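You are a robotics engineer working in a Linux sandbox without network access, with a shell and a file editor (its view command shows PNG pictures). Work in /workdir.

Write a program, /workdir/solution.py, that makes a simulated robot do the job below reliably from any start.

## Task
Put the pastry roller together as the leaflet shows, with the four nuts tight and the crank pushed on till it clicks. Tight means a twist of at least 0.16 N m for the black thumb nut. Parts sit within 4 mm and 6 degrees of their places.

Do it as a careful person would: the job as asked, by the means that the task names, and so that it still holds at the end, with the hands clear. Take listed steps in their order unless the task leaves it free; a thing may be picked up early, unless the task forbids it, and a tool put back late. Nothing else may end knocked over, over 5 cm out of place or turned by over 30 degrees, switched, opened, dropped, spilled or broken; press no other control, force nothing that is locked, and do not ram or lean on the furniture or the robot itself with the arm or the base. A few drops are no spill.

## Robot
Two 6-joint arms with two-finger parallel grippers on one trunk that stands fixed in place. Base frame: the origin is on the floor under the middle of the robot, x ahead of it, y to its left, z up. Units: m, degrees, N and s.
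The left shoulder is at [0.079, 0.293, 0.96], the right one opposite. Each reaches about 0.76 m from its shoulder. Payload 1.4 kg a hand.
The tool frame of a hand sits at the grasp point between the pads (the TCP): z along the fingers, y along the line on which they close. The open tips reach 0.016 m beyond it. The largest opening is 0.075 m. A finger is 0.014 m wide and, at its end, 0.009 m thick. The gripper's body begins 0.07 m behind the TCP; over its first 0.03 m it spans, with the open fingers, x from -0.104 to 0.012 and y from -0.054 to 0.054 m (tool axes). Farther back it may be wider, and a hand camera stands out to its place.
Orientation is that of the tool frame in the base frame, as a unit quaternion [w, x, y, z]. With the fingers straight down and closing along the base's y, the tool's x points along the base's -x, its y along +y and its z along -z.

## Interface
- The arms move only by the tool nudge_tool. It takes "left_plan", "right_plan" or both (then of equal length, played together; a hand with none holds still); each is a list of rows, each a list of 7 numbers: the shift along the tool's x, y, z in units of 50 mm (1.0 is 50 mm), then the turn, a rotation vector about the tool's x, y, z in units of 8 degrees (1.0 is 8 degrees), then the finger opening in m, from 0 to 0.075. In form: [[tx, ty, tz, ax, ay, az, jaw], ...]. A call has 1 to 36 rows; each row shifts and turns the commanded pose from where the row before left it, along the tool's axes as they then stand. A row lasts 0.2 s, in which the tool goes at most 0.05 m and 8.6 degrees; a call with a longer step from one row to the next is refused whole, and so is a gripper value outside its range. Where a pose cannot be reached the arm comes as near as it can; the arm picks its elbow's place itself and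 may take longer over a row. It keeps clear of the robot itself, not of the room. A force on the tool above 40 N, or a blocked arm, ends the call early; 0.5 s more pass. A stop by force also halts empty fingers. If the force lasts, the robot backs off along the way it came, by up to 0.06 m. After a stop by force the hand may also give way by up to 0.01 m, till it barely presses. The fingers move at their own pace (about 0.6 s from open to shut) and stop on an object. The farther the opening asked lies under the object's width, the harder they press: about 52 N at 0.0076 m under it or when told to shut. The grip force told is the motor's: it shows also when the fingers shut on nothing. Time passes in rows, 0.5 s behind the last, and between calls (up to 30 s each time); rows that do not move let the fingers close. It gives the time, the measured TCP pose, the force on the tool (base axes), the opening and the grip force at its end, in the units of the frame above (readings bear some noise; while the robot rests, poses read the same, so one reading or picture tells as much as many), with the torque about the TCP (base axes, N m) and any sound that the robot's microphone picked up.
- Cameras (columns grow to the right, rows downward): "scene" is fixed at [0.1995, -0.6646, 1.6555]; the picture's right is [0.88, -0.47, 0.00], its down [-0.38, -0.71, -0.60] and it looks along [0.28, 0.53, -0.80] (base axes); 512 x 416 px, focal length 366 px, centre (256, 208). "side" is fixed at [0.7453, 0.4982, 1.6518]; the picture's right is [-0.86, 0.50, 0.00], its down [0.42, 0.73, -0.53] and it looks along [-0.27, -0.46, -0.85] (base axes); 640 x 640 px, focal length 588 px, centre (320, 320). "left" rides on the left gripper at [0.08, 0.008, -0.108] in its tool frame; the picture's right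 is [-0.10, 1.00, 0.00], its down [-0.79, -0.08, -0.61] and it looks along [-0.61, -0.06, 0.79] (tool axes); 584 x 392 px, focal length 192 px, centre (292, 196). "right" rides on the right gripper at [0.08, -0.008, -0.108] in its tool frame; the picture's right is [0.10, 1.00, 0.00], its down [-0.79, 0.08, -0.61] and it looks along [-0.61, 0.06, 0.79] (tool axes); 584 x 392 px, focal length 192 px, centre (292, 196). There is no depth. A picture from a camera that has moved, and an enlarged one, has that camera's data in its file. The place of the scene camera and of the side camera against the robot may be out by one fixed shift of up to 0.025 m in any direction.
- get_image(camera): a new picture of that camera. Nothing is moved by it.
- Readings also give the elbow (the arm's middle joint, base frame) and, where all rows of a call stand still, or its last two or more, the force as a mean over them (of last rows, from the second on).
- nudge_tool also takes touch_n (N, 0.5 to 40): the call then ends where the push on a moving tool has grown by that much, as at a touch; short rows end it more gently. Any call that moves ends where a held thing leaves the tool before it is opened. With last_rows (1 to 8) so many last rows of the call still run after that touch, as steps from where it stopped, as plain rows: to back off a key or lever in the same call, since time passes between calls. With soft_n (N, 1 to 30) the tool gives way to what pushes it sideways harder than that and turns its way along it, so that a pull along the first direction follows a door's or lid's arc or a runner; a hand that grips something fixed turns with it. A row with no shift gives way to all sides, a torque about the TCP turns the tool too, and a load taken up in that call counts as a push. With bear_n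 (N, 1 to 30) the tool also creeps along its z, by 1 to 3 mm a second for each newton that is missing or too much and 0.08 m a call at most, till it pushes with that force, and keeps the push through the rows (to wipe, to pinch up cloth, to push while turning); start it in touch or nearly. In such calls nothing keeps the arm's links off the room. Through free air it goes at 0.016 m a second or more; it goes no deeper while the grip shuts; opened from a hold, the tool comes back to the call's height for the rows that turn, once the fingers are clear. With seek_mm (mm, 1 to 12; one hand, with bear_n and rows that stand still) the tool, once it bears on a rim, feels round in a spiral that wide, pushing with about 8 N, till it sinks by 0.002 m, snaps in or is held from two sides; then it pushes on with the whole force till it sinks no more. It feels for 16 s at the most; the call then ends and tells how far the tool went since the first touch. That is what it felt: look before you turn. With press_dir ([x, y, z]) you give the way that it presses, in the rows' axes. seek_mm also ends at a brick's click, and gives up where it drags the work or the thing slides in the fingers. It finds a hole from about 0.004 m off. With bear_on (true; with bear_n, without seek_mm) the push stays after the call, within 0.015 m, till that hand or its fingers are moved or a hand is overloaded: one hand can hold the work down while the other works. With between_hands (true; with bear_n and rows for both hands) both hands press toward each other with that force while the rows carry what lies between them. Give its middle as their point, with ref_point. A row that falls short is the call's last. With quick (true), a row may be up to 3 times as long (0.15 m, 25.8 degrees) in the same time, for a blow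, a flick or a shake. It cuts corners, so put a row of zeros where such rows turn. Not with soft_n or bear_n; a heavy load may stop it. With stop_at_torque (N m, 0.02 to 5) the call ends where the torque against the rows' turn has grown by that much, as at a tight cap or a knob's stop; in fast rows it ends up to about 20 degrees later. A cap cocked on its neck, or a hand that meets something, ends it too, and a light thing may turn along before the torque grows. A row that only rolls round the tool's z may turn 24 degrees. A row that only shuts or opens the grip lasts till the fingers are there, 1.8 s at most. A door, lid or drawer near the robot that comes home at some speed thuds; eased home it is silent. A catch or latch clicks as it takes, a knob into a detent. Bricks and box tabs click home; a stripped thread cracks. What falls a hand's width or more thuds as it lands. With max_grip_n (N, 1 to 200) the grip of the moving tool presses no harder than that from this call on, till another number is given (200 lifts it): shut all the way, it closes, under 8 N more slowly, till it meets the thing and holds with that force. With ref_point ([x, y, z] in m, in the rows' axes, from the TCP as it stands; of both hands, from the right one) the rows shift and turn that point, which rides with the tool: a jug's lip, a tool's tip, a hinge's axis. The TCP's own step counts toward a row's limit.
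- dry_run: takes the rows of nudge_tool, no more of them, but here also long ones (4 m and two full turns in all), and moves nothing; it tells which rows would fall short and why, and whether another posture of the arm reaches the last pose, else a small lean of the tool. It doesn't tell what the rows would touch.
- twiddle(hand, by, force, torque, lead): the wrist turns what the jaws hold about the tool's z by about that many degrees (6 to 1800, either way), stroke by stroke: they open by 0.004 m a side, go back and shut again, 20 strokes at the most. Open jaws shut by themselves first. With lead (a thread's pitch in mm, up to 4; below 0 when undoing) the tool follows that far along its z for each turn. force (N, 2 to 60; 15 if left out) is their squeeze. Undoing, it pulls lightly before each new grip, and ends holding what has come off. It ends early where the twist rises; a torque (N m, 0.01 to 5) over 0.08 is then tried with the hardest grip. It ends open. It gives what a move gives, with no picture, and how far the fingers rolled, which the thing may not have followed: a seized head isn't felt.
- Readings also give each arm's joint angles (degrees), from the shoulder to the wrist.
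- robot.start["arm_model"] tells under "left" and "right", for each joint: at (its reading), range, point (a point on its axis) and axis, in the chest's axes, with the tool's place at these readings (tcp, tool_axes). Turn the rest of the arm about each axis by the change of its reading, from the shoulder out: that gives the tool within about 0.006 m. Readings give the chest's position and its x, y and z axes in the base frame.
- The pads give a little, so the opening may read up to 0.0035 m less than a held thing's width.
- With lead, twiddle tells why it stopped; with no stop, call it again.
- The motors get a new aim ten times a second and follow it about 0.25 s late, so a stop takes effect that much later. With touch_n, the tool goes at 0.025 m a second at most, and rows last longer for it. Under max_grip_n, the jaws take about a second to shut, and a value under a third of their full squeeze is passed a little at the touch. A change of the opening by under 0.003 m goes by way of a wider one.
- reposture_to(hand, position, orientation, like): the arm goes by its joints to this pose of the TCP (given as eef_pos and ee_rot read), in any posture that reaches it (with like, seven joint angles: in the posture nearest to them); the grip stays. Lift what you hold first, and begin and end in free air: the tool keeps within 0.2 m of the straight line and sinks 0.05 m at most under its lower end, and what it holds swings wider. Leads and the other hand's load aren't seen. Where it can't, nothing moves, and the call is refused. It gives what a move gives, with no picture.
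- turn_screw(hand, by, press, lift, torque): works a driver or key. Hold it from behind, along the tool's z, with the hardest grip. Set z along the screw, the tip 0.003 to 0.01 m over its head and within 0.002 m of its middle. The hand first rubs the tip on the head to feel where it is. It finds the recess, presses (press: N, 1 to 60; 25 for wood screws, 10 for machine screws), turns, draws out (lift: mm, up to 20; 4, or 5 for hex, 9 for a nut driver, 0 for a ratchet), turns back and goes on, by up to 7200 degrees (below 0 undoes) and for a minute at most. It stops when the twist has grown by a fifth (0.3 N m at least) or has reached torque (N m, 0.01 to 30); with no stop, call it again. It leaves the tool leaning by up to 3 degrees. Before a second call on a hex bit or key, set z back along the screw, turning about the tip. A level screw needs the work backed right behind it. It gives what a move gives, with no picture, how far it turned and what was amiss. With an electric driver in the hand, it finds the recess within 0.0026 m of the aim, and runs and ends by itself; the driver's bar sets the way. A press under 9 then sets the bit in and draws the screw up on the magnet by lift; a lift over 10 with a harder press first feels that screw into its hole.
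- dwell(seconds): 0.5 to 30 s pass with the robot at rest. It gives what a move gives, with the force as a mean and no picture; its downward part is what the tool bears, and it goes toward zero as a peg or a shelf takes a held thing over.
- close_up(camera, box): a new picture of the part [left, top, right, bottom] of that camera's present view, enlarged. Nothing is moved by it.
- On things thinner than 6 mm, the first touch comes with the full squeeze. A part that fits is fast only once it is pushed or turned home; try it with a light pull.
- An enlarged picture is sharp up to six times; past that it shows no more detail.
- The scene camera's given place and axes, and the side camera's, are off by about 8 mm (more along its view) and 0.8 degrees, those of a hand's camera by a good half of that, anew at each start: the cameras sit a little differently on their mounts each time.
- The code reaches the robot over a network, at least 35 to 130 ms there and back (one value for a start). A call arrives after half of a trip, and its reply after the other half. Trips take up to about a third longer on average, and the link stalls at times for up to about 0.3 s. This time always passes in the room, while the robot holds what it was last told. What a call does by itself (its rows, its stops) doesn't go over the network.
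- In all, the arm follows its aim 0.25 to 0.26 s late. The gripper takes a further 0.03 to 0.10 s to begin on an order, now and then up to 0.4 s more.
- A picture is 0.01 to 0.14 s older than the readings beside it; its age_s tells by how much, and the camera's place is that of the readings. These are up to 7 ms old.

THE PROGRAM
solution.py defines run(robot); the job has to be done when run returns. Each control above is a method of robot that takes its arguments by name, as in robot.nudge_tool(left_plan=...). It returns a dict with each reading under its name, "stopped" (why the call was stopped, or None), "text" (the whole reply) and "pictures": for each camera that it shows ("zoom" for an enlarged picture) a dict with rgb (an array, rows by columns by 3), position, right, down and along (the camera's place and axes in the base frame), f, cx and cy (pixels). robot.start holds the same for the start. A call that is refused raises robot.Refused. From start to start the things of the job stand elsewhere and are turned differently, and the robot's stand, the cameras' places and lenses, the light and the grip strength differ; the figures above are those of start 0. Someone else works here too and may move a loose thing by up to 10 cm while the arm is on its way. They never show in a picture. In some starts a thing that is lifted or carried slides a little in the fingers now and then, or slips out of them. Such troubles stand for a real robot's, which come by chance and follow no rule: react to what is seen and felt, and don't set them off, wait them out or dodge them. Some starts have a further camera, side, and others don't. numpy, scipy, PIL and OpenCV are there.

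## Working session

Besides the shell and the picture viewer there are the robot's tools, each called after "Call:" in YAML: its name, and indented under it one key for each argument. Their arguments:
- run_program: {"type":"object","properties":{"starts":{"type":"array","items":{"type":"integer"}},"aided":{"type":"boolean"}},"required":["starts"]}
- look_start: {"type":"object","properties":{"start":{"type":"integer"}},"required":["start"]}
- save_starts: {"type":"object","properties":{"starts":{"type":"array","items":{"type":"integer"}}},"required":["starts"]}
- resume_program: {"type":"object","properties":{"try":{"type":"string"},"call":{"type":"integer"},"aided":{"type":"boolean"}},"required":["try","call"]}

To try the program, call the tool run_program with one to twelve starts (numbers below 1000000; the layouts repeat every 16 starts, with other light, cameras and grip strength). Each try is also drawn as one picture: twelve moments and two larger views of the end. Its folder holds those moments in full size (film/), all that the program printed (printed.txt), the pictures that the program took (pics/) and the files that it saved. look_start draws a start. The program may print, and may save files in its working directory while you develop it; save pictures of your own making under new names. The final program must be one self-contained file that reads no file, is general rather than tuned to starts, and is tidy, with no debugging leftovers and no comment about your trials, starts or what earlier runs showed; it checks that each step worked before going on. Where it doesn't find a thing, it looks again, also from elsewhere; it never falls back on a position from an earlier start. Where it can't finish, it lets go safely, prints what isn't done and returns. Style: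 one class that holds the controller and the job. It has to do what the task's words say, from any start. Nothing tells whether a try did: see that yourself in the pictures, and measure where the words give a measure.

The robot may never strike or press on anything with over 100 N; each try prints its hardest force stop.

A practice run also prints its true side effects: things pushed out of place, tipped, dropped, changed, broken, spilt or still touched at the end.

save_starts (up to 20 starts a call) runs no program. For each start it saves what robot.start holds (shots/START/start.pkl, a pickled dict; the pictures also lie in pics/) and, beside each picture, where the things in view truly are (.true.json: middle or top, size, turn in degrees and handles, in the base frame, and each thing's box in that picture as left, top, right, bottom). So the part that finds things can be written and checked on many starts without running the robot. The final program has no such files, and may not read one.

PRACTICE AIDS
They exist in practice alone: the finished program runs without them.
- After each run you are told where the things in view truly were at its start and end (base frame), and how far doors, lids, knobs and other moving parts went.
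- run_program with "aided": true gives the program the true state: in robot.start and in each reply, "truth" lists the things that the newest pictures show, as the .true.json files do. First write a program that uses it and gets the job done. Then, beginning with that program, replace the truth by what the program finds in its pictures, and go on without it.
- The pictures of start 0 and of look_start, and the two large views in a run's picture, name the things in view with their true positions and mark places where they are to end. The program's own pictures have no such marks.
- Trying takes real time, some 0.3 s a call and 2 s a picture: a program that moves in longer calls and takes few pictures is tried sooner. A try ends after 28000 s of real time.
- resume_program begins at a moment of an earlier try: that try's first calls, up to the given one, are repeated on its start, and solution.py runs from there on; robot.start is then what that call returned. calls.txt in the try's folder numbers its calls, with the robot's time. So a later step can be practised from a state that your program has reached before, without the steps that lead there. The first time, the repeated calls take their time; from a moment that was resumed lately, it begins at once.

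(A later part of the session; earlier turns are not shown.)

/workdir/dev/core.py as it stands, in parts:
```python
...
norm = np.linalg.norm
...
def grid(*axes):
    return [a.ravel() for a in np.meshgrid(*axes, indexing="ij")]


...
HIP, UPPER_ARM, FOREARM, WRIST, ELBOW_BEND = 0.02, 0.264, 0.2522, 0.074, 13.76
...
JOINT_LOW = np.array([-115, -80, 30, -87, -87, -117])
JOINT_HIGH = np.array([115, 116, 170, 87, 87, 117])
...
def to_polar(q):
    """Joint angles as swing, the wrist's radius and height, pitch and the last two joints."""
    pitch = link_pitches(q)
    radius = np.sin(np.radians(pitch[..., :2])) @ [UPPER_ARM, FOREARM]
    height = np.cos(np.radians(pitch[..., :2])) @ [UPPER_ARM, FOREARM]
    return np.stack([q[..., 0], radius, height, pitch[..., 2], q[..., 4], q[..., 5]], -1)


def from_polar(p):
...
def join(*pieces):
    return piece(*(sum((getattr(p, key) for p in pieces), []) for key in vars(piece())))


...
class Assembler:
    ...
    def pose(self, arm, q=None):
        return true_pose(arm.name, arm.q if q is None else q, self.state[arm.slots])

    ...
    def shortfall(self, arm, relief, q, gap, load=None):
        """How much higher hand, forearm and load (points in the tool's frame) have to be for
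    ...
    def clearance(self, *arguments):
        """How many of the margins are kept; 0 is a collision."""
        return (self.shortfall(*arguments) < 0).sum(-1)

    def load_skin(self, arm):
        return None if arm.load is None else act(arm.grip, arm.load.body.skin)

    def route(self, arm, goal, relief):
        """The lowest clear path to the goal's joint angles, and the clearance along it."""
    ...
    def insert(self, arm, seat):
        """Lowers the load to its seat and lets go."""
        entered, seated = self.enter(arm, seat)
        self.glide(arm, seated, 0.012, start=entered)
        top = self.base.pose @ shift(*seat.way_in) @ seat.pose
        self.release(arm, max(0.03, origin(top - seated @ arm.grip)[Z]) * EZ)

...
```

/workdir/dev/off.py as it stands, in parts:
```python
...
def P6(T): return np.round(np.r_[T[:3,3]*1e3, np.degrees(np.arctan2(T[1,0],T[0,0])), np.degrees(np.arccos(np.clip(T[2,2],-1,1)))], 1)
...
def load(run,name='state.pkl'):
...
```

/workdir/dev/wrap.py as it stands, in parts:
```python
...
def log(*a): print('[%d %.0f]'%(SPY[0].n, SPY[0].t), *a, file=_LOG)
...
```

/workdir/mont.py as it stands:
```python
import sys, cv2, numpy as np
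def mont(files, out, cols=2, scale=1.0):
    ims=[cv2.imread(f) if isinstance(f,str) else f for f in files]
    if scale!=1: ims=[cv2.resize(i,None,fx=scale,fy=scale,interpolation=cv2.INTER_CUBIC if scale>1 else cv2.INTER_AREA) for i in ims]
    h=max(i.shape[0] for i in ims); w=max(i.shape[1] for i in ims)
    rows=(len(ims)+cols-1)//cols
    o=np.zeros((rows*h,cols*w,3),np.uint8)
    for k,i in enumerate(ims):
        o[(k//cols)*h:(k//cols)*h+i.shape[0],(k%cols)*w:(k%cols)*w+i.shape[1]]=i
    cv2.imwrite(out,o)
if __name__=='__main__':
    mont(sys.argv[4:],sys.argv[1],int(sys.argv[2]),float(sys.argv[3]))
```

```bash
cd /workdir && cat dev/wrap.py; cat dev/ed.py; cat dev/off.py; cat dev/p6.py; cat dev/d2.py
```

```text
# ===== development wrapper =====
import pickle, time, traceback
np.set_printoptions(linewidth=200, suppress=True, precision=2)
_LOG = open('log.txt', 'w', buffering=1)
def S6(x): return np.round(np.r_[x[:3]*1e3, x[3:]], 1)
def P6(T): return np.round(np.r_[T[:3,3]*1e3, np.degrees(np.arctan2(T[1,0],T[0,0])), np.degrees(np.arccos(np.clip(T[2,2],-1,1)))], 1)
class Spy:
    def __init__(s, r): s._r=r; s.start=r.start; s.Refused=r.Refused; s.n=0; s.truth=r.start.get('truth'); s.t=r.start.get('t',0); s.last=None
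    def __getattr__(s, name):
        f=getattr(s._r,name)
        def call(**k):
            s.n+=1; r=f(**k); s.last=r; s.t=r.get('t',s.t)
            if r.get('truth') is not None and r.get('pictures'): s.truth=r['truth']
            if r.get('stopped'): log('   STOPPED', name, r['stopped'])
            for key in r:
                if 'out of reach' in key or 'sound' in key or 'heard' in key: log('   NOTE', key, r[key])
            return r
        return call
SPY=[None]
def log(*a): print('[%d %.0f]'%(SPY[0].n, SPY[0].t), *a, file=_LOG)
_fit=fit; LASTFIT=[]
def fit(body, pose, pictures, covariance, widths, blocks=None, mean=None):
    f=_fit(body,pose,pictures,covariance,widths,blocks,mean); LASTFIT.append((body,Record(**vars(f)),pictures,blocks,pose)); del LASTFIT[:-18]; return f
_locate=locate; LASTLOC=[None]; LASTLOCS=[]
def locate(body,pose,picture,*a,**k):
    f=_locate(body,pose,picture,*a,**k); f.picture=picture; LASTLOC[0]=f; LASTLOCS.append(f); del LASTLOCS[:-12]; return f
def overlay(picture, items, name):
    im=np.ascontiguousarray(picture.rgb[:,:,::-1])
    for body,pose,blocks,col in items:
        pts=act(pose,outline(body,pose,picture)[0]); pts=pts[in_view(picture,pts,blocks)]
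        for u in project(picture,pts): cv2.circle(im,(int(u[0]*16),int(u[1]*16)),8,col,-1,cv2.LINE_AA,4)
    cv2.imwrite(name,im,[cv2.IMWRITE_JPEG_QUALITY,88])
class Dev(Assembler):
    def __init__(s, robot):
        SPY[0]=Spy(robot); s.shots=[]; s.small=[]; super().__init__(SPY[0])
    def photo(s, arm, box=None):
        p=super().photo(arm,box); p.n=SPY[0].n; p.truth=SPY[0].truth; open('shots.txt','a').write('%d\n'%p.n)
        s.shots.append(dict(n=p.n,arm=arm.name,q=p.q,gap=p.gap,f=p.f,centre=p.centre,pose=p.pose,tool=p.tool,white=p.white,truth=p.truth,box=box)); return p
    def calibrate_mount(s, arm):
        m=arm.mount.copy(); ok=super().calibrate_mount(arm); log('mount',arm.name,ok,S6(untwist(m@inv(arm.mount))),'score %.2f'%max(f[1].score for f in LASTFIT[-18:]),arm.white); return ok
    def sight_base(s, pictures, *a, **k):
        b=s.base_pose(s.state); r=super().sight_base(pictures,*a,**k); body,f,_,blocks,_=LASTFIT[-1]
        log('base',pictures[0].arm.name,'pic',pictures[0].n,'score %.2f share %.2f'%(f.score,f.share),'innov',S6(untwist(inv(b)@f.pose)),'->',s.state[-4:]*[1e3,1e3,1e3,1],'' if r.good else 'FAILED')
        if not r.good or f.score<.45: overlay(pictures[0],[(body,f.pose,blocks,(255,0,255))],'o%04d_base.jpg'%pictures[0].n)
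        return r
    def sight(s, thing, picture, *a, **k):
        b=thing.pose; r=super().sight(thing,picture,*a,**k); f=LASTLOC[0]
        log('sight',thing.kind,'pic',picture.n,'merit %.2f score %.2f share %.2f'%(f.merit,f.score,f.share),'moved',S6(untwist(inv(b)@f.pose)),'' if r else 'FAILED')
        picture.items=getattr(picture,'items',[])+[(thing.body,f.pose,s.blocks(thing),(255,0,255) if r else (0,0,255))]
        overlay(picture,picture.items,'o%04d_sight.jpg'%picture.n); return r
    def sight_around(s, thing, picture):
        super().sight_around(thing,picture); overlay(picture,picture.items+[(t.body,t.pose,None,(255,255,0)) for t in s.loose('tray')],'o%04d_sight.jpg'%picture.n)
    def inspect(s, arm, *a, **k):
        g=arm.grip; r=False
        try: super().inspect(arm,*a,**k); r=True
        finally:
            f=LASTLOC[0]; picture=f.picture
            log('inspect' if s.holding(arm) else 'EMPTY',arm.load.kind,'pic',picture.n,'merit %.2f score %.2f share %.2f gap %.1f'%(f.merit,f.score,f.share,arm.gap*1e3),'moved',S6(untwist(inv(picture.tool)@f.pose@inv(g))),'' if r else 'FAILED')
            overlay(picture,[(arm.load.body,f.pose,None,(255,0,255))],'o%04d_hand.jpg'%picture.n)
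    def pick(s, plan):
        log('PICK',plan.thing.kind,plan.arm.name,'cost %.1f skew %d gap %.0f'%(plan.cost,plan.skew,plan.gap*1e3),'tool',P6(plan.tool),'grip',S6(untwist(inv(plan.grip)))[:3]); super().pick(plan)
    def seating(s, thing, seat, *a):
        del LASTLOCS[:]
        try: r=super().seating(thing,seat,*a); log('SEATED',thing.kind,S6(r),'merits',np.array([f.merit for f in LASTLOCS])); return r
        finally:
            if LASTLOCS: f=max(LASTLOCS,key=lambda f:f.merit); p=f.picture; overlay(p,[(thing.body,f.pose,s.blocks(thing),(255,0,255))],'o%04d_seat.jpg'%p.n)
    def recover(s, e, seat):
        log('SETBACK',e); print('[%d]'%SPY[0].n,e); s.dump('back%d.pkl'%SPY[0].n); super().recover(e,seat)
    def drag(s, thing):
        log('DRAG',thing.kind,P6(thing.pose)); super().drag(thing)
    def set_jaws(s, arm, opening, **k):
        r=super().set_jaws(arm,opening,**k)
        if opening==0: log('  shut %.1f'%(arm.gap*1e3))
        return r
    def refind(s, thing, *a):
        p=thing.pose; super().refind(thing,*a); log('REFIND',thing.kind,P6(p),'->',P6(thing.pose),'missing' if thing.missing else '')
    def search(s, kind, count, pictures, *a, **k):
        r=super().search(kind,count,pictures,*a,**k); log('search',kind,len(pictures),*['%s %.2f'%(P6(t.pose),t.merit) for t in r]); return r
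    def turn_nut(s, arm, tools):
        r=super().turn_nut(arm,tools); log('  stroke',len(tools),r,'T',s.reply[arm.name+'_torque'],'F',s.reply[arm.name+'_contact_force'],'gap %.1f'%(arm.gap*1e3)); return r
    def install(s, seat):
        k=[x is seat for x in LEAFLET].index(True); k=k+100*any(t.home and t.seat is seat.pose for t in s.things); log('STEP',k,seat.kind); super().install(seat); s.dump('s%d.pkl'%(k+1)); log('DUMP',k+1)
    def push_crank(s, arm, start):
        r=super().push_crank(arm,start); log('PUSH',s.clicked,'%.0f mm'%(apart(start,r)[0]*1e3),'F',s.base.pose[:3,:3].T@s.reply[arm.name+'_contact_force']); return r
    def release(s, arm, *a):
        log('  release',arm.load.kind,P6(inv(s.base.pose)@s.pose(arm)@arm.grip)); super().release(arm,*a)
    def enter(s, arm, seat):
        s.entering=True
        try: return super().enter(arm,seat)
        finally: s.entering=False
    def view_machine(s, arm):
        r=super().view_machine(arm); s.seen=r[1]; return r
    def follow(s, arm, path, *a, **k):
        r=super().follow(arm,path,*a,**k)
        if getattr(s,'entering',0) and len(a) and np.ndim(a[0])==0 and a[0]==0.006:
            log('  ENTER',r,'aim',P6(inv(s.seen)@s.pose(arm,path[-1])@arm.grip),'at',P6(inv(s.seen)@s.pose(arm)@arm.grip),'F',s.seen[:3,:3].T@s.reply[arm.name+'_contact_force'])
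        return r
    def glide(s, arm, goal, *a, **k):
        r=super().glide(arm,goal,*a,**k)
        if not r or miss(s.pose(arm),goal)>5*MM: log('    glide',r,'off',S6(np.r_[origin(s.pose(arm)-goal),untwist(inv(goal)@s.pose(arm))[3:]]),'F',s.reply[arm.name+'_contact_force'])
        return r
    def survey(s):
        super().survey()
        for t in s.things: log('thing',t.kind,P6(t.pose),'%.2f'%getattr(t,'merit',0),'%.2f'%getattr(t,'stub',0))
        s.dump('s0.pkl'); log('DUMP',0)
    def press(s, *a):
        log('PRESS'); super().press(*a)
    def settle(s, arm, goal, *a, **k):
        n=SPY[0].n; e=S6(untwist(inv(goal)@s.pose(arm))); super().settle(arm,goal,*a,**k); log('  settle',SPY[0].n-n,e,'->',S6(untwist(inv(goal)@s.pose(arm))))
    def send(s, arm, aims, **k):
        a0,q0=arm.aim,arm.q; r=super().send(arm,aims,**k)
        open('joints.txt','a').write(' '.join(['%d %d %d %d %d'%(SPY[0].n,arm.name=='right',r,arm.load is not None,len(aims))]+['%.3f'%v for v in np.r_[a0,q0,arm.aim,arm.q,arm.way,arm.stickiness]])+'\n'); return r
    def drive(s, arm, goal, relief):
        ok=super().drive(arm,goal,relief)
        if not ok: log('drive failed',arm.name,arm.q,goal)
        return ok
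    def dump(s, name='state.pkl', **more):
        pickle.dump(dict(state=s.state,doubt=s.doubt,arms=[dict(vars(a),load=None if a.load is None else [t is a.load for t in s.things].index(True)) for a in s.arms],things=[{k:v for k,v in vars(t).items() if k!='body'} for t in s.things],shots=s.shots,far=s.far,level=s.level,**more),open(name,'wb'))
    def restore(s, name):
        d=pickle.load(open(name,'rb')); s.state,s.doubt=d['state'],d['doubt']; s.far=d.get('far',.62); s.level=d.get('level')
        s.things=[Record(**{'home':t['seat'] is not None,'misses':0,'regrasps':0,'astray':False,'missing':False,**t},body=SHAPES[t['kind']]) for t in d['things']]; s.base=s.things[0]
        for t in s.things:
            if t.seat is not None: t.seat=min([x for x in LEAFLET if x.kind==t.kind],key=lambda x:norm(origin(x.pose-t.seat))).pose
        s.arms=[Record(**{'mishaps':[],**a}) for a in d['arms']]
        for a in s.arms:
            if not hasattr(a,'stickiness'): a.stickiness=np.full(6,.9)
            if not hasattr(a,'f'): a.f=[x['f'] for x in d['shots'] if x['arm']==a.name][0]; a.size=(584,392)
        for a in s.arms: a.load=None if a.load is None else s.things[a.load]
        return d
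def sub(f,a,b,n=1):
    f='/workdir/'+f; s=open(f).read(); assert s.count(a)>=1,(f,a); assert n==0 or s.count(a)==1,('many',f,a); open(f,'w').write(s.replace(a,b))
def span(f,a,b,new):
    f='/workdir/'+f; s=open(f).read(); i=s.index(a); j=s.index(b,i+1) if b else len(s); open(f,'w').write(s[:i]+new+s[j:])
import sys,pickle,glob,time; sys.path[:0]=['dev','.']
from core import *
import core
from mont import mont
np.set_printoptions(linewidth=200,suppress=True,precision=2)
def S6(x): return np.round(np.r_[x[:3]*1e3, x[3:]], 1)
def P6(T): return np.round(np.r_[T[:3,3]*1e3, np.degrees(np.arctan2(T[1,0],T[0,0])), np.degrees(np.arccos(np.clip(T[2,2],-1,1)))], 1)
class Fake:
    def __init__(s): s.start=pickle.load(open('shots/0/start.pkl','rb'))
def load(run,name='state.pkl'):
    d=pickle.load(open(f'runs/{run}/{name}','rb')); s=Assembler(Fake()); s.state,s.doubt=d['state'],d['doubt']
    s.things=[Record(**{'home':t['seat'] is not None,'misses':0,'regrasps':0,'astray':False,'missing':False,**t},body=SHAPES[t['kind']]) for t in d['things']]
    for t in s.things:
        if t.seat is not None: t.seat=min([x for x in LEAFLET if x.kind==t.kind],key=lambda x:norm(origin(x.pose-t.seat))).pose
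    if s.things: s.base=s.things[0]
    s.arms=[Record(**{'mishaps':[],**a}) for a in d['arms']]
    for a in s.arms: a.load=None if a.load is None else s.things[a.load]
    for a in s.arms:
        if not hasattr(a,'f'): a.f=[x['f'] for x in d['shots'] if x['arm']==a.name][0]; a.size=(584,392)
    s.far=d.get('far',.62); s.level=d.get('level')
    s.d=d; s.run=run; return s
def surveyed(run):
    s=load(run); s.things=[Record(**t,body=SHAPES[t['kind']]) for t in pickle.load(open(f'runs/{run}/things.pkl','rb'))]; s.base=s.things[0]; s.surveyed=True
    for t in sorted([t for t in s.things if t.kind=='short roller'],key=lambda t:t.pose[0,3])[:1]: t.kind='long roller'; t.body=SHAPES[t.kind]
    s.map_level_ground([pic(s,n) for n in s.d['survey']]); return s
def pic(s,n,asis=False):
    sh=[x for x in s.d['shots'] if x['n']==n][0]; fs=sorted([f for f in glob.glob(f'runs/{s.run}/pics/*.png') if '/000_' not in f],key=lambda f:int(f.split('/')[-1].split('_')[0])); fs=fs[-len(open(f'runs/{s.run}/shots.txt').readlines()):] if glob.glob(f'runs/{s.run}/shots.txt') else fs; rgb=cv2.imread(fs[[x['n'] for x in s.d['shots']].index(n)])[:,:,::-1].copy()
    arm=[a for a in s.arms if a.name==sh['arm']][0]
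    p=Record(arm=arm,q=sh['q'],gap=sh['gap'],rgb=rgb,f=sh['f'],white=arm.white,centre=sh['centre'],colours=None,smooth=cv2.GaussianBlur(rgb.astype(np.float32),(0,0),.7),truth=sh['truth'],n=n)
    s.register(p)
    if asis: p.blocks=p.blocks@p.tool@inv(sh['tool']); p.pose,p.tool=sh['pose'],sh['tool']
    return p
def overlay(picture,items,scale=1,im=None):
    if im is None: im=cv2.resize(picture.rgb[:,:,::-1],None,fx=scale,fy=scale,interpolation=cv2.INTER_CUBIC)
    for body,pose,col,*bl in items:
        pts=act(pose,outline(body,pose,picture)[0]); pts=pts[in_view(picture,pts,*bl)]
        for u in (project(picture,pts)+.5)*scale-.5: cv2.circle(im,(int(u[0]*16),int(u[1]*16)),8,col,-1,cv2.LINE_AA,4)
    return im
from p1 import *
def anyrun(run):
    if glob.glob(f'runs/{run}/things.pkl'): return surveyed(run)
    return load(run,'s0.pkl')
RUNS={0:'038_start32',1:'043_start33',2:'043_start34',3:'009_start19',4:'038_start36',5:'009_start21',6:'009_start22',7:'009_start23',8:'046_start72',9:'046_start73',10:'046_start58',11:'046_start59',12:'043_start44',13:'043_start45',14:'009_start30',15:'043_start63'}
if __name__=='__main__':
    for k in sys.argv[2:]: simulate(anyrun(RUNS[int(k)]),k,int(sys.argv[1]))
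import sys; sys.path.insert(0,'dev')
from p6 import *
def chain_plan(s,things,st):
    places=s.places_of(st); txt=''; t0=time.time()
    for _ in range(5):
        p=s.plan_fetch(things,places)
        if not np.isfinite(p.cost): return txt+' NOPLAN drag %s'%(s.plan_drag(things[0])*1e3)+' %.0fs'%(time.time()-t0)
        a=p.arm; a.load,a.grip,a.width=p.thing,p.grip,p.width; things=[p.thing]
        txt+=' %s%.0f/s%.0f/t%.0f/w%.0f'%(a.name[0].upper(),p.cost,p.skew,np.degrees(np.arccos(-p.tool[2,2])),p.width*1e3)
        G=s.plan_place(a,places)
        if G is not None: a.load=None; return txt+' ok %.0fs'%(time.time()-t0)
        G=s.plan_place(a,p.places); a.load=None
        if G is None: return txt+' NOSTAND'
        p.thing.pose=G; p.thing.regrasps+=1; txt+='>%d'%resting(p.thing)[1]
    return txt+' TOOMANY'
if __name__=='__main__':
    for run,pk,k in (('043_start34','back576.pkl',13),('043_start41','back276.pkl',6)):
        s=load(run,pk); st=LEAFLET[k]; things=s.loose(st.kind)
        print(run,[ (t.kind,P6(t.pose)) for t in things],chain_plan(s,things,st))
```

```bash
cd /workdir && cat dev/p1.py; echo ------; cat dev/d17.py; echo ------; cat dev/d18.py; echo -----; cat dev/d19.py; echo -----; cat dev/d20.py; echo ----; cat dev/d15.py
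```

```text
from off import *
def surveyed(run):
    d=pickle.load(open(f'runs/{run}/state.pkl','rb')); s=Assembler(Fake()); s.state,s.doubt=d['state'],d['doubt']
    for a,b in zip(s.arms,d['arms']): a.mount=b['mount']
    s.things=[thing_at(t['kind'],t['pose']) for t in pickle.load(open(f'runs/{run}/things.pkl','rb'))]; s.base=s.things[0]
    for t in sorted([t for t in s.things if t.kind=='short roller'],key=lambda t:t.pose[0,3])[:1]: t.kind='long roller'; t.body=SHAPES[t.kind]
    level=np.zeros(MAP_SIZE,np.uint8); corners=np.concatenate([act(t.pose,t.body.corners) for t in s.things])[:,1::-1]
    s.level=cv2.fillConvexPoly(level,cv2.convexHull(np.round((corners-MAP_CORNER[::-1])/CELL).astype(np.int32)),1)>0
    return s
def simulate(s,name,first=0):
    out=[]; t00=time.time()
    for k,st in enumerate(LEAFLET):
        places=s.places_of(st); txt=st.kind[:4]+':'; things=s.loose(st.kind)
        if not things: out.append(txt+'NONE'); continue
        thing=things[0]
        for _ in range(4*(k>=first)):
            p=s.plan_fetch(things,places)
            if not np.isfinite(p.cost): txt+=' NOPLAN'+str([list(map(int,P6(t.pose)[[0,1,3]])) for t in things]); break
            a=p.arm; a.load,a.grip,a.width=p.thing,p.grip,p.width; things=[p.thing]; thing=p.thing
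            txt+=' %s%.0f/s%.0f/t%.0f/w%.0f'%(a.name[0].upper(),p.cost,p.skew,np.degrees(np.arccos(-p.tool[2,2])),p.width*1e3)
            G=s.plan_place(a,places)
            if G is not None:
                txt+=' t%.0f'%(np.degrees(np.arccos(-(G@inv(a.grip))[2,2])))
                if st.kind=='nut':
                    txt+=' %d'%(3*len(s.stroke(a,thing,shift(z=.008)@st.pose,a.grip[None])[0])); a.load=None
                    grips=inv(shift(z=12.5*MM)@hanging(0,np.array([0,10,-10,20,-20,30,-30]))@shift(z=-PAD))
                    for b in s.arms: ps,g=s.stroke(b,thing,st.pose,grips); txt+=' %s%d@%.0f'%(b.name[0],3*len(ps),np.degrees(np.arccos(-g[2,2])))
                a.load=None; break
            G=s.plan_place(a,p.places); a.load=None
            if G is None: txt+=' NOSTAND'; break
            p.thing.pose=G
        thing.seat=st.pose; thing.pose=s.base.pose@st.pose
        if k>=first: out.append(txt)
    print(name,'%.0fs'%(time.time()-t00),'base',P6(s.base.pose)[[0,1,3]],' | '.join(out),flush=True)
if __name__=='__main__':
  for run in sys.argv[2:]: simulate(surveyed(run),run[4:],int(sys.argv[1]))
------
import sys; sys.path.insert(0,'dev')
from d2 import *
def built(k):
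    s=anyrun(RUNS[k])
    for st in LEAFLET[:16]:
        t=s.loose(st.kind)[0]; t.seat=st.pose; t.pose=s.base.pose@st.pose
    return s
RUNS.update({3:'047_start83',4:'047_start84',5:'047_start85',6:'047_start86',7:'047_start87',8:'047_start88',9:'047_start89',10:'047_start90',11:'047_start91',12:'047_start92'})
if __name__=='__main__':
  for k in map(int,sys.argv[1:]):
    s=built(k); st=LEAFLET[16]; t=s.loose('crank')[0]; print('LAYOUT',k,P6(s.base.pose),P6(t.pose),resting(t)[0][2,:3])
    relief=s.relief(-1); pl=s.places_of(st)
    for rest,_ in rests('crank'):
      hold=holds(t.kind,rest[None])
      for arm in s.arms:
        b=s.rate_places(arm,t.kind,pl,hold,relief); o=np.argsort(b.costs)
        print(' rest',rest[2,2].round(),arm.name,np.isfinite(b.costs).sum(),'of',len(o))
        for i in o[:4]:
            if np.isfinite(b.costs[i]):
                T=pl.poses[b.columns[i]]@hold.poses[i]; q=s.joints(arm,T); L=inv(s.base.pose)@T
                print('    w%.0f cost %.1f lever %.0f'%(hold.widths[i]*1e3,b.costs[i],(b.columns[i]*7.5+180)%360-180),'pad',(hold.poses[i]@[0,0,PAD,1])[:3]*1e3,'z',L[:3,2],'x',L[:3,0],'lee %.0f'%leeway(q),'sf',s.shortfall(arm,relief,q,hold.widths[i])*1e3)
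------
import sys; sys.path.insert(0,'dev')
from d17 import *
mach=[(SHAPES[st.kind],st.pose) for st in LEAFLET[:16]]+[(SHAPES['base'],np.eye(4))]
planes=np.concatenate([planes_at(b,p) for b,p in mach])
dense=np.r_[skin(PALM.solids,4*MM)]; fs=skin(FINGER.solids,2*MM); g=.05
pts=np.r_[dense,fs+[0,g/2,0],fs*[1,-1,1]-[0,g/2,0]]
def xmin(T):
    P=act(T,pts); P=P[(P[:,0]<.11)&(P[:,2]<.16)]
    for dx in range(6,-16,-1):
        Q=np.c_[P+[dx*MM,0,0],np.ones(len(P))]
        if len(P) and ((planes@Q.T)<0).all(1).any(): return 86+dx
    return 70
levers=np.arange(-30,121,7.5); tilts=np.arange(-52.5,53,7.5)
def tool(lever,tilt,flip):
    pad=(shift(.086,0,.075)@turn(X,lever)@[.0395,.05,0,1])[:3]
    return shift(*pad)@turn(X,tilt)@hanging(90*flip)@shift(z=-PAD)
tab={f:np.array([[xmin(tool(l,t,f)) if abs(l-t)<57 else 0 for t in tilts] for l in levers]) for f in (1,-1)}
for f in (1,-1):
    print('flip',f,'tool x',tool(0,0,f)[:3,0].round()); print('lever\\tilt',tilts)
    for l,r in zip(levers,tab[f]): print('%6.1f'%l,' '.join('%3d'%v if v else '  .' for v in r))
pickle.dump(tab,open('/tmp/tab.pkl','wb'))
for k in range(16):
    s=built(k); relief=s.relief(-1); out=[]
    for arm in s.arms:
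        for f in (1,-1):
            o=[]
            for i,l in enumerate(levers):
                for j,t in enumerate(tilts):
                    if not 0<tab[f][i,j]<=81: continue
                    T=s.base.pose@np.array([shift(-.004),shift(.024)])@tool(l,t,f); q=s.joints(arm,T)
                    if leeway(q).min()>2 and s.shortfall(arm,relief,q[1],.05)[1]<0: o.append((min(leeway(q).min(),12)-abs(l-t)/10,l,t,leeway(q).min(),tab[f][i,j]))
            if o: b=max(o); out.append('%s%+d n%d lever %.0f tilt %.0f lee %.0f x %d'%(arm.name[0],f,len(o),*b[1:]))
    print(k,P6(s.base.pose)[[0,1,3]],' | '.join(out))
-----
import sys; sys.path.insert(0,'dev')
from d17 import *
tab=pickle.load(open('/tmp/tab.pkl','rb')); levers=np.arange(-30,121,7.5); tilts=np.arange(-52.5,53,7.5)
def tool(lever,tilt,flip):
    pad=(shift(.086,0,.075)@turn(X,lever)@[.0395,.05,0,1])[:3]
    return shift(*pad)@turn(X,tilt)@hanging(90*flip)@shift(z=-PAD)
s=built(8); relief=s.relief(-1)
print([j['range'] for j in Fake().start['arm_model']['left']['joints']] if 'joints' in Fake().start['arm_model']['left'] else Fake().start['arm_model']['left'])
for arm in s.arms:
  for f in (1,-1):
    o=[]
    for i,l in enumerate(levers):
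        for j,t in enumerate(tilts):
            if not 0<tab[f][i,j]<=82: continue
            T=s.base.pose@np.array([shift(-.004),shift(.024)])@tool(l,t,f); q=s.joints(arm,T); sf=s.shortfall(arm,relief,q[1],.05)[0]
            o.append((min(leeway(q).min(),-sf*1e3+2),l,t,tab[f][i,j],np.round(q[0]),round(sf*1e3)))
    print(arm.name,f)
    for x in sorted(o,key=lambda x:-x[0])[:8]: print('   ',*x)
-----
import sys; sys.path.insert(0,'dev')
from d17 import *
for k in range(16):
    s=anyrun(RUNS[k]); b=origin(s.base.pose)
    print(k,P6(s.base.pose)[[0,1,3]],[(t.kind,*map(int,P6(t.pose)[[0,1]]),int(norm((origin(t.pose)-b)[:2])*1e3)) for t in s.things[1:] if t.pose[0,3]<.26 and t.kind not in('tray','cradle')])
----
import sys; sys.path.insert(0,'dev')
from off import *
import json,os
for run in sys.argv[1:]:
    pk=sorted(glob.glob(f'runs/{run}/*.pkl'),key=os.path.getmtime)[-1]
    d=pickle.load(open(pk,'rb')); shots=d['shots']
    fs=sorted([f for f in glob.glob(f'runs/{run}/pics/*.json') if '/000_' not in f and 'true' not in f],key=lambda f:int(f.split('/')[-1].split('_')[0]))
    fs=fs[-len(open(f'runs/{run}/shots.txt').readlines()):]
    m={}; out=[]
    for sh,f in zip(shots,fs):
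        j=json.load(open(f)); c=shift(*j['position']); c[:3,:3]=np.c_[j['right'],j['down'],j['along']]
        T=forward(sh['arm'],sh['q'])[0]
        if sh['arm'] not in m: m[sh['arm']]=inv(T)@c
        dd=origin(c-T@m[sh['arm']])*1e3; out.append((sh['n'],norm(dd),dd,sh['q']))
    e=np.array([o[1] for o in out]); print(run,len(e),'median %.1f p90 %.1f'%(np.median(e),np.percentile(e,90)),'n>2:',(e>2).sum(),'n>4:',(e>4).sum())
    for o in sorted(out,key=lambda o:-o[1])[:8 if len(sys.argv)>2 else 30]: print('   ',o[0],'%.1f'%o[1],o[2],np.round(o[3]))
print(j)
```

```bash
cd /workdir && grep -n "stroke\|STEP 1[0-3]\|SEATED nut" runs/047_start84/log.txt | cut -c1-150 | awk '/STEP/||/True/||/SEATED/{print} !/STEP/&&!/True/&&!/SEATED/{n++}' ; echo; grep -n "stroke\|STEP 1[0-3]\|SEATED nut" runs/047_start92/log.txt | cut -c1-150 | awk '/STEP/||/True/||/SEATED/{print}'
```

```text
299:[342 531] STEP 10 nut
331:[391 621] SEATED nut [-0.5  0.5  7.5  0.   0.6  0. ] merits [0.55 0.67]
364:[446 810]   stroke 70 (35, True) T [-0.09, -0.11, 0.43] F [-0.8, 0.8, 0.7] gap 26.6
366:[449 813] SEATED nut [ 0.5 -0.   0.9 -0.1 -0.4 -0. ] merits [0.61 0.6 ]
368:[449 813] STEP 11 nut
402:[499 878] SEATED nut [ 0.4  0.   7.3  0.2  1.1 -0. ] merits [0.35 0.74]
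435:[556 1078]   stroke 70 (65, True) T [0.16, -0.1, 0.41] F [0.4, -0.3, -0.1] gap 26.7
437:[559 1080] SEATED nut [-0.2 -0.8  1.3 -0.  -0.5 -0. ] merits [0.58 0.59]
439:[559 1080] STEP 12 nut
465:[596 1138] SEATED nut [-1.2 -0.4  7.8 -0.   0.8 -0. ] merits [0.24 0.67]
495:[646 1316]   stroke 70 (68, True) T [-0.49, 0.66, 0.47] F [4.4, 2.5, 3.3] gap 25.8
497:[649 1318] SEATED nut [-0.6  0.2  1.8 -0.4 -0.1 -0. ] merits [0.59 0.59]
499:[649 1318] STEP 13 nut
540:[714 1414] SEATED nut [-0.6 -0.4  7.2 -0.   0.8 -0. ] merits [0.25 0.76]
575:[771 1603]   stroke 70 (48, True) T [-0.01, -0.22, 0.42] F [-2.4, 1.8, -1.9] gap 26.4
577:[774 1606] SEATED nut [-1.7  0.   0.9 -0.3  0.9 -0. ] merits [0.59 0.6 ]

349:[421 747] STEP 10 nut
366:[444 785] SEATED nut [-1.4  1.1  3.4 -0.7  0.5  0. ] merits [0.48 0.55]
399:[494 972]   stroke 70 (36, True) T [-0.05, 0.0, 0.79] F [-1.6, 1.4, -0.2] gap 25.9
401:[497 974] SEATED nut [ 0.5  0.5  0.7  0.4 -0.3 -0. ] merits [0.63 0.59]
403:[497 974] STEP 11 nut
421:[520 1011] SEATED nut [-0.3  0.9  4.6  0.1 -0.3 -0. ] merits [0.53 0.64]
454:[570 1199]   stroke 70 (32, True) T [0.36, 0.06, 0.38] F [-0.2, -1.3, 1.5] gap 26.2
456:[573 1201] SEATED nut [0.3 0.1 0.3 0.2 0.2 0. ] merits [0.54 0.5 ]
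458:[573 1201] STEP 12 nut
479:[602 1245] SEATED nut [-0.5  1.8  5.1 -0.1 -0.1 -0. ] merits [0.56 0.63]
507:[660 1417]   stroke 70 (45, True) T [0.43, -0.1, 0.48] F [-0.8, -1.8, 0.6] gap 26.2
509:[663 1420] SEATED nut [ 1.2  0.7  1.3  0.1 -0.6 -0. ] merits [0.58 0.57]
511:[663 1420] STEP 13 nut
518:[671 1437] STEP 13 nut
546:[711 1521] SEATED nut [-1.4 -0.8  3.6  0.2 -0.2  0. ] merits [0.52 0.55]
579:[760 1707]   stroke 70 (34, True) T [0.07, 0.02, 0.37] F [-0.7, -0.7, 0.6] gap 26.3
581:[763 1710] SEATED nut [-0.3  0.9  1.3 -0.2  1.   0. ] merits [0.59 0.6 ]
```

```bash
cd /workdir && export OMP_NUM_THREADS=1 && grep -n "drive failed" runs/047_start*/log.txt | cut -c1-220; cat > dev/d21.py <<'EOF'
import sys; sys.path.insert(0,'dev')
from off import *
import re
for run,pk in [a.split(':') for a in sys.argv[1:]]:
    s=load(run,pk); n=int(pk[4:-4])
    line=[l for l in open(f'runs/{run}/log.txt') if l.startswith('[%d '%n) and 'drive failed' in l][-1]
    name=line.split()[4]; arm=[a for a in s.arms if a.name==name][0]
    q0,goal=[np.array(x.split(),float) for x in re.findall(r'\[([^\]]*)\]',line)[1:]]
    relief=s.relief(); gap=max(arm.gap,arm.jaw); ld=s.load_skin(arm)
    print(run,pk,name,arm.load and arm.load.kind,'start',s.shortfall(arm,relief,arm.q,gap,ld)*1e3,'goal',s.shortfall(arm,relief,goal,gap,ld)*1e3,'noload',s.shortfall(arm,relief,arm.q,gap)*1e3,s.shortfall(arm,relief,goal,gap)*1e3, 'route',s.route(arm,goal,relief)[0] is not None, P6(s.pose(arm)),P6(s.pose(arm,goal)))
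EOF
python3 dev/d21.py 047_start90:back1179.pkl 047_start90:back1194.pkl 047_start90:back1207.pkl 047_start90:back1229.pkl
```

```text
runs/047_start89/log.txt:507:[645 1412] drive failed left [-68.   59.3  41.5  81.1   8.7 -84.8] [-67.31  69.64  34.55  76.78   9.41 -84.25]
runs/047_start90/log.txt:283:[319 474] drive failed left [ 9.  46.6 47.  86.6 35.8 91.5] [-34.95  46.98  53.69  46.56 -10.89 -17.99]
runs/047_start90/log.txt:379:[440 723] drive failed left [-26.1  47.2  46.   60.8  -4.9 -13.1] [-35.44  47.42  52.83  54.21  -9.18 -19.64]
runs/047_start90/log.txt:894:[1179 2356] drive failed right [ 11.5  24.9 112.6  42.7  29.7 103.7] [ 10.33  53.25  65.57  32.74 -38.01 -56.22]
runs/047_start90/log.txt:907:[1194 2379] drive failed right [ -7.1  10.2 136.4  -0.5   9.1  20.2] [ 14.47  63.32  45.11  50.31 -25.16 -56.75]
runs/047_start90/log.txt:920:[1207 2398] drive failed right [ -2.2  13.5 131.8   1.6  12.8  24. ] [ 14.04  62.04  47.77  48.53 -26.03 -56.96]
runs/047_start90/log.txt:940:[1229 2440] drive failed right [ -7.   18.3 125.1   2.9  10.4  21. ] [ 15.98  68.42  34.57  55.27 -25.36 -54.93]
runs/047_start91/log.txt:524:[675 1467] drive failed left [-22.1  29.3  77.9  74.1   1.6 -19.8] [-42.26  67.26  46.61  22.98  18.49  29.22]
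runs/047_start92/log.txt:138:[156 297] drive failed right [58.1 52.6 71.3 63.8 -4.5 56.3] [23.32 27.45 86.09 76.92 -4.51 30.96]
047_start90 back1179.pkl right pan start [ 2.16  5.66 12.66 67.84] goal [-11.54  -8.04  93.84 123.84] noload [-31.33 -27.83 -20.83  67.84] [-11.54  -8.04  45.07  57.07] route False [ 410.9 -281.9  819.1   89.4  149.6] [ 598.6 -138.4  830.  -104.4  136.4]
047_start90 back1194.pkl right pan start [-17.44 -13.94  -6.94   6.72] goal [-16.56 -13.06 103.94 133.94] noload [-29.75 -26.25 -19.25  -7.25] [-28.85 -25.35  47.04  59.04] route False [ 405.7 -357.9  817.6  150.5  150. ] [ 600.7 -134.5  816.5 -104.6  150.5]
047_start90 back1207.pkl right pan start [-18.08 -14.58  -7.58  75.54] goal [-16.49 -12.99 104.   134.  ] noload [-30.66 -27.16 -20.16  -8.16] [-23.02 -19.52  47.61  59.61] route False [ 425.  -338.2  818.3  151.2  149.6] [ 599.9 -136.4  816.6 -104.6  149.5]
047_start90 back1229.pkl right pan start [-15.7 -12.2  -5.2   6.8] goal [-16.51 -13.01 103.98 133.98] noload [-30.67 -27.17 -20.17  -8.17] [-26.59 -23.09  23.5   56.22] route False [ 449.1 -366.4  818.4  149.7  149.9] [ 605.7 -116.7  819.1 -105.   150.1]
```

```bash
cd /workdir && export OMP_NUM_THREADS=1 && sed -n 875,945p runs/047_start90/log.txt | cut -c1-200; cat > dev/d22.py <<'EOF'
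import sys; sys.path.insert(0,'dev')
from off import *
import re
run,pk=sys.argv[1].split(':')
s=load(run,pk); n=int(pk[4:-4])
line=[l for l in open(f'runs/{run}/log.txt') if l.startswith('[%d '%n) and 'drive failed' in l][-1]
name=line.split()[4]; arm=[a for a in s.arms if a.name==name][0]
q0,goal=[np.array(x.split(),float) for x in re.findall(r'\[([^\]]*)\]',line)[1:]]
relief=s.relief(); gap=max(arm.gap,arm.jaw); load_=s.load_skin(arm)
ends=to_polar(np.array([arm.q,goal])); print(ends); reach=UPPER_ARM+FOREARM-.004
for rise, pull in zip(*grid((-1, 0, 0.03, 0.06, 0.1, 0.15, 0.21), (0, 0.06))):
    vias = ends - [0, pull, 0, 0, 0, 0]
    vias[:, 2] = np.maximum(vias[:, 2], min(0.38, ends[:, 2].max() + rise))
    vias[:, 1] = np.clip(vias[:, 1], 0.14, np.sqrt(reach ** 2 - vias[:, 2] ** 2))
    corners = [ends[0], *(vias if rise >= 0 or pull else []), ends[1]]
    path = [ends[:1]]
    for a, b in zip(corners, corners[1:]):
        count = 1 + int(norm((b - a) * [0.008, 1, 1, 0.004, 0.004, 0.002]) / 0.011)
        path.append(np.linspace(a, b, count + 1)[1:])
    limits = np.minimum(JOINT_LOW, arm.q), np.maximum(JOINT_HIGH, arm.q)
    path = np.clip(from_polar(np.concatenate(path)), *limits)
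    grades = s.clearance(arm, relief, path, gap, load_)
    print(rise,pull,''.join(map(str,grades)))
EOF
python3 dev/d22.py 047_start90:back1194.pkl;python3 dev/d22.py 047_start90:back1229.pkl
```

```text
[1154 2314]   settle 0 [-1.4 -1.1 -1.8  0.3 -0.   0.1] -> [-1.4 -1.1 -1.8  0.3 -0.   0.1]
[1155 2315]   shut 26.0
[1156 2320]   stroke 34 (34, False) T [-0.09, 0.08, 0.03] F [-4.5, 2.4, 0.4] gap 26.0
[1158 2325]   settle 0 [-0.8  1.7 -0.8 -0.2 -0.2  0.6] -> [-0.8  1.7 -0.8 -0.2 -0.2  0.6]
[1159 2326]   shut 26.6
[1160 2329]    STOPPED nudge_tool stopped in row 8 (left hand): the torque grew by the amount asked; the commanded pose is now the measured one
[1166 2336]   stroke 34 (22, True) T [0.13, -0.11, 0.53] F [-3.5, -0.9, -2.1] gap 26.2
[1169 2339] base left pic 1169 score 0.57 share 0.59 innov [-3.2 -1.2 -0.7 -0.4  0.1 -0. ] -> [ 507.37  -84.16  743.72 -105.32] 
[1169 2339] SEATED nut [-0.4 -0.1  0.6 -0.4  0.5 -0. ] merits [0.72 0.7 ]
[1169 2339] DUMP 14
[1169 2339] STEP 14 pan
[1173 2349] sight pan pic 1173 merit 0.49 score 0.49 share 0.97 moved [ 8.5 -8.1  7.1 -0.6  0.2  1. ] 
[1173 2349] PICK pan right cost 10.5 skew 0 gap 23 tool [ 413.1 -282.5  775.3   89.4  149.3] grip [24.5 25.5 29.8]
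[1174 2351]   settle 1 [-9.7 -1.6 -1.5  0.7  0.2  0.8] -> [-0.6 -0.  -1.1 -0.1 -0.1  0.1]
[1175 2353]     glide True off [-4.4 -1.8 -2.   0.4 -0.3 -0.3] F [-2.7, -1.6, 0.7]
[1176 2354]   settle 1 [-0.5 -4.5  2.5  0.4 -0.3 -0.3] -> [-1.1  1.8 -0.1  0.1 -0.1  0. ]
[1176 2354]   settle 0 [-1.1  1.8 -0.1  0.1 -0.1  0. ] -> [-1.1  1.8 -0.1  0.1 -0.1  0. ]
[1177 2355]   shut 1.7
[1179 2356] inspect pan pic 1179 merit 0.69 score 0.69 share 1.00 gap 4.4 moved [-0.4 -1.1  5.  -0.6 13.6  0.6] 
[1179 2356] drive failed right [ 11.5  24.9 112.6  42.7  29.7 103.7] [ 10.33  53.25  65.57  32.74 -38.01 -56.22]
[1179 2356] SETBACK the arm did not get to where it had to go
[1182 2365]   release pan [ 269.     8.9    2.7 -104.6    0.2]
[1185 2368] sight pan pic 1185 merit 0.58 score 0.58 share 1.00 moved [ 0.3  0.8 -0.7 -0.4  0.6  0.6] 
[1185 2368] STEP 14 pan
[1188 2372] sight pan pic 1188 merit 0.54 score 0.54 share 0.97 moved [ 0.3  1.5 -2.  -1.5 -0.1  0.8] 
[1188 2372] sight crank pic 1188 merit 0.60 score 0.61 share 0.81 moved [-2.2  3.5  6.1 -1.2 -0.2 -0.7] 
[1188 2372] PICK pan right cost 10.2 skew 0 gap 23 tool [ 409.  -358.1  773.8  150.3  149.5] grip [24.5 25.5 29.8]
[1189 2374]   settle 1 [ -8.2   1.7 -14.1   1.8  -0.4  -0.1] -> [-0.2  1.3  0.2  0.3 -0.1  0.2]
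[1191 2377]   settle 1 [ 0.9  0.2 -1.7 -0.2  0.1 -0.3] -> [-0.8  0.4  0.9 -0.2  0.1  0. ]
[1191 2377]   settle 0 [-0.8  0.4  0.9 -0.2  0.1  0. ] -> [-0.8  0.4  0.9 -0.2  0.1  0. ]
[1192 2378]   shut 1.5
[1194 2379] inspect pan pic 1194 merit 0.65 score 0.65 share 0.68 gap 1.5 moved [ 0.5 -0.2 -0.4  0.1 -0.5  0.6] 
[1194 2379] drive failed right [ -7.1  10.2 136.4  -0.5   9.1  20.2] [ 14.47  63.32  45.11  50.31 -25.16 -56.75]
[1194 2379] SETBACK the arm did not get to where it had to go
[1196 2385]   release pan [ 247.9   20.     3.9 -104.6    0.3]
[1199 2388] sight pan pic 1199 merit 0.53 score 0.53 share 0.97 moved [-0.  -0.4 -3.2  1.1  0.8  0.3] 
[1199 2388] STEP 14 pan
[1202 2391] sight pan pic 1202 merit 0.52 score 0.52 share 0.97 moved [ 0.5 -0.8  0.5 -1.6  0.2  1. ] 
[1202 2391] sight feed table pic 1202 merit 0.51 score 0.78 share 0.53 moved [-2.4 -1.8  6.8 -0.3  0.4 -0.1] 
[1202 2391] PICK pan right cost 15.8 skew 0 gap 23 tool [ 425.9 -339.3  774.3  151.   149. ] grip [24.5 25.5 29.8]
[1203 2394]   settle 1 [ -9.1  -1.6 -11.9   2.   -0.    0.4] -> [-0.   2.1  1.1  0.  -0.1 -0.2]
[1204 2395]   settle 0 [ 0.5  0.5  0.2  0.1  0.  -0.1] -> [ 0.5  0.5  0.2  0.1  0.  -0.1]
[1204 2395]   settle 0 [ 0.5  0.5  0.2  0.1  0.  -0.1] -> [ 0.5  0.5  0.2  0.1  0.  -0.1]
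[1205 2396]   shut 1.7
[1207 2398] inspect pan pic 1207 merit 0.65 score 0.65 share 0.71 gap 1.7 moved [-1.2 -0.4  0.8  0.   0.5  0.6] 
[1207 2398] drive failed right [ -2.2  13.5 131.8   1.6  12.8  24. ] [ 14.04  62.04  47.77  48.53 -26.03 -56.96]
[1207 2398] SETBACK the arm did not get to where it had to go
[1209 2404]   release pan [ 261.    34.4    3.3 -104.9    0.5]
[1212 2406] sight pan pic 1212 merit 0.57 score 0.57 share 0.97 moved [ 2.9  2.  -1.6 -0.6  0.8  0.7] 
[1212 2406] STEP 14 pan
[1215 2423] sight pan pic 1215 merit 0.53 score 0.53 share 0.95 moved [-0.4  1.8 -1.4 -1.1  0.3  0.1] 
[1215 2423] sight crank pic 1215 merit 0.55 score 0.55 share 0.95 moved [ 0.6  1.  -1.1 -0.6 -1.3  0.1] 
[1215 2423] sight feed table pic 1215 merit 0.75 score 0.75 share 0.44 moved [-1.8 -2.3 -0.3  0.3  0.1 -0.3] 
[1218 2427] sight pan pic 1218 merit 0.72 score 0.72 share 0.75 moved [ 3.9  2.5  2.3 -0.3 -2.1 -0.7] 
[1218 2427] sight crank pic 1218 merit 0.47 score 0.47 share 1.00 moved [-0.7 -1.2 -0.3 -0.2  0.2  0. ] 
[1218 2427] sight feed table pic 1218 merit 0.70 score 0.70 share 1.00 moved [ 1.  -1.  -2.9 -0.   0.6 -0. ] 
[1221 2431] sight pan pic 1221 merit 0.63 score 0.63 share 0.98 moved [-1.9 -2.1 -0.6  0.8  1.3  0.2] 
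[1221 2431] sight crank pic 1221 merit 0.54 score 0.54 share 0.99 moved [-2.   0.7  1.9  0.1  0.1  0.1] 
[1221 2431] sight feed table pic 1221 merit 0.76 score 0.76 share 0.44 moved [-0.   2.7  3.2 -0.2 -0.7  0.1] 
[1221 2431] PICK pan right cost 20.2 skew 0 gap 23 tool [ 451.9 -366.8  775.6  149.6  149.7] grip [ 4.5 25.5 29.8]
[1224 2435]   settle 3 [ -6.1  -1.6 -12.1  -0.6   1.3   0.5] -> [-0.1 -0.8 -1.4  0.   0.3  0.1]
[1226 2437]   settle 1 [-0.9  1.3 -0.3  0.2  0.1 -0.2] -> [-2.  -0.2  0.2 -0.1 -0.5  0.2]
[1226 2437]   settle 0 [-2.  -0.2  0.2 -0.1 -0.5  0.2] -> [-2.  -0.2  0.2 -0.1 -0.5  0.2]
[1227 2438]   shut 1.6
[1229 2440] inspect pan pic 1229 merit 0.61 score 0.61 share 0.78 gap 1.6 moved [ 0.5 -0.1  2.6  0.6 -0.1  0.3] 
[1229 2440] drive failed right [ -7.   18.3 125.1   2.9  10.4  21. ] [ 15.98  68.42  34.57  55.27 -25.36 -54.93]
[1229 2440] SETBACK the arm did not get to where it had to go
[1231 2450]   release pan [ 117.2 -187.7    2.2   15.7    0.3]
[1234 2453] sight pan pic 1234 merit 0.69 score 0.69 share 1.00 moved [-0.5 -0.7 -1.9 -1.8  0.2  1.5] 
[1234 2453] STEP 14 pan
[1237 2467] sight pan pic 1237 merit 0.55 score 0.55 share 0.71 moved [ 0.8  2.2  0.7  0.5  0.8 -0.1] 
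[[ -7.1    0.23   0.09 146.1    9.1   20.2 ]
 [ 14.47   0.49   0.1  158.74 -25.16 -56.75]]
-1.0 0.0 333332100000000000000001100000000112
-1.0 0.06 333333333333332222222222221000000000000000000002
0.0 0.0 34443321000000000000000111000000001122
0.0 0.06 333344444443333333333322321000000000000000000002
0.03 0.0 3444444332200000000000000221100000000112222
0.03 0.06 33444444444444444444433223210000000000000000000012
0.06 0.0 3444444444433333333223333333221100000000121222222
0.06 0.06 34444444444444444444444332333200000000000000000000012
0.1 0.0 3444444444444444444444444444332210000000000000011121222
0.1 0.06 34444444444444444444444444444433210000122111111000000000012
0.15 0.0 344444444444444444444444444444444444444444444444432000000011122
0.15 0.06 3444444444444444444444444444444444444444444444444444432000000000122
0.21 0.0 344444444444444444444444444444444444444444444444444444444432000000000122
0.21 0.06 3444444444444444444444444444444444444444444444444444444444444432000000000122
[[ -7.     0.28   0.09 146.3   10.4   21.  ]
 [ 15.98   0.5    0.1  158.26 -25.36 -54.93]]
-1.0 0.0 3332000000000000000011211000001122
-1.0 0.06 3333333333332222222200222100000000000000000012
0.0 0.0 343320000000000000000112110000011222
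0.0 0.06 3333344444333333332200222100000000000000000012
0.03 0.0 34444431000000000000000011210000000111222
0.03 0.06 334444444444444433322002321000000000000000000012
0.06 0.0 3444444443322222222222222222100000000000112222
0.06 0.06 344444444444444444333321123210000000000000000000022
0.1 0.0 344444444444444444444444444433221000000000000000011222
0.1 0.06 344444444444444444444444444443210000122222222000000000122
0.15 0.0 3444444444444444444444444444444444444444444444432000000001222
0.15 0.06 34444444444444444444444444444444444444444444444444432000000001122
0.21 0.0 344444444444444444444444444444444444444444444444444444444432000000000122
0.21 0.06 34444444444444444444444444444444444444444444444444444444444432000000000122
```

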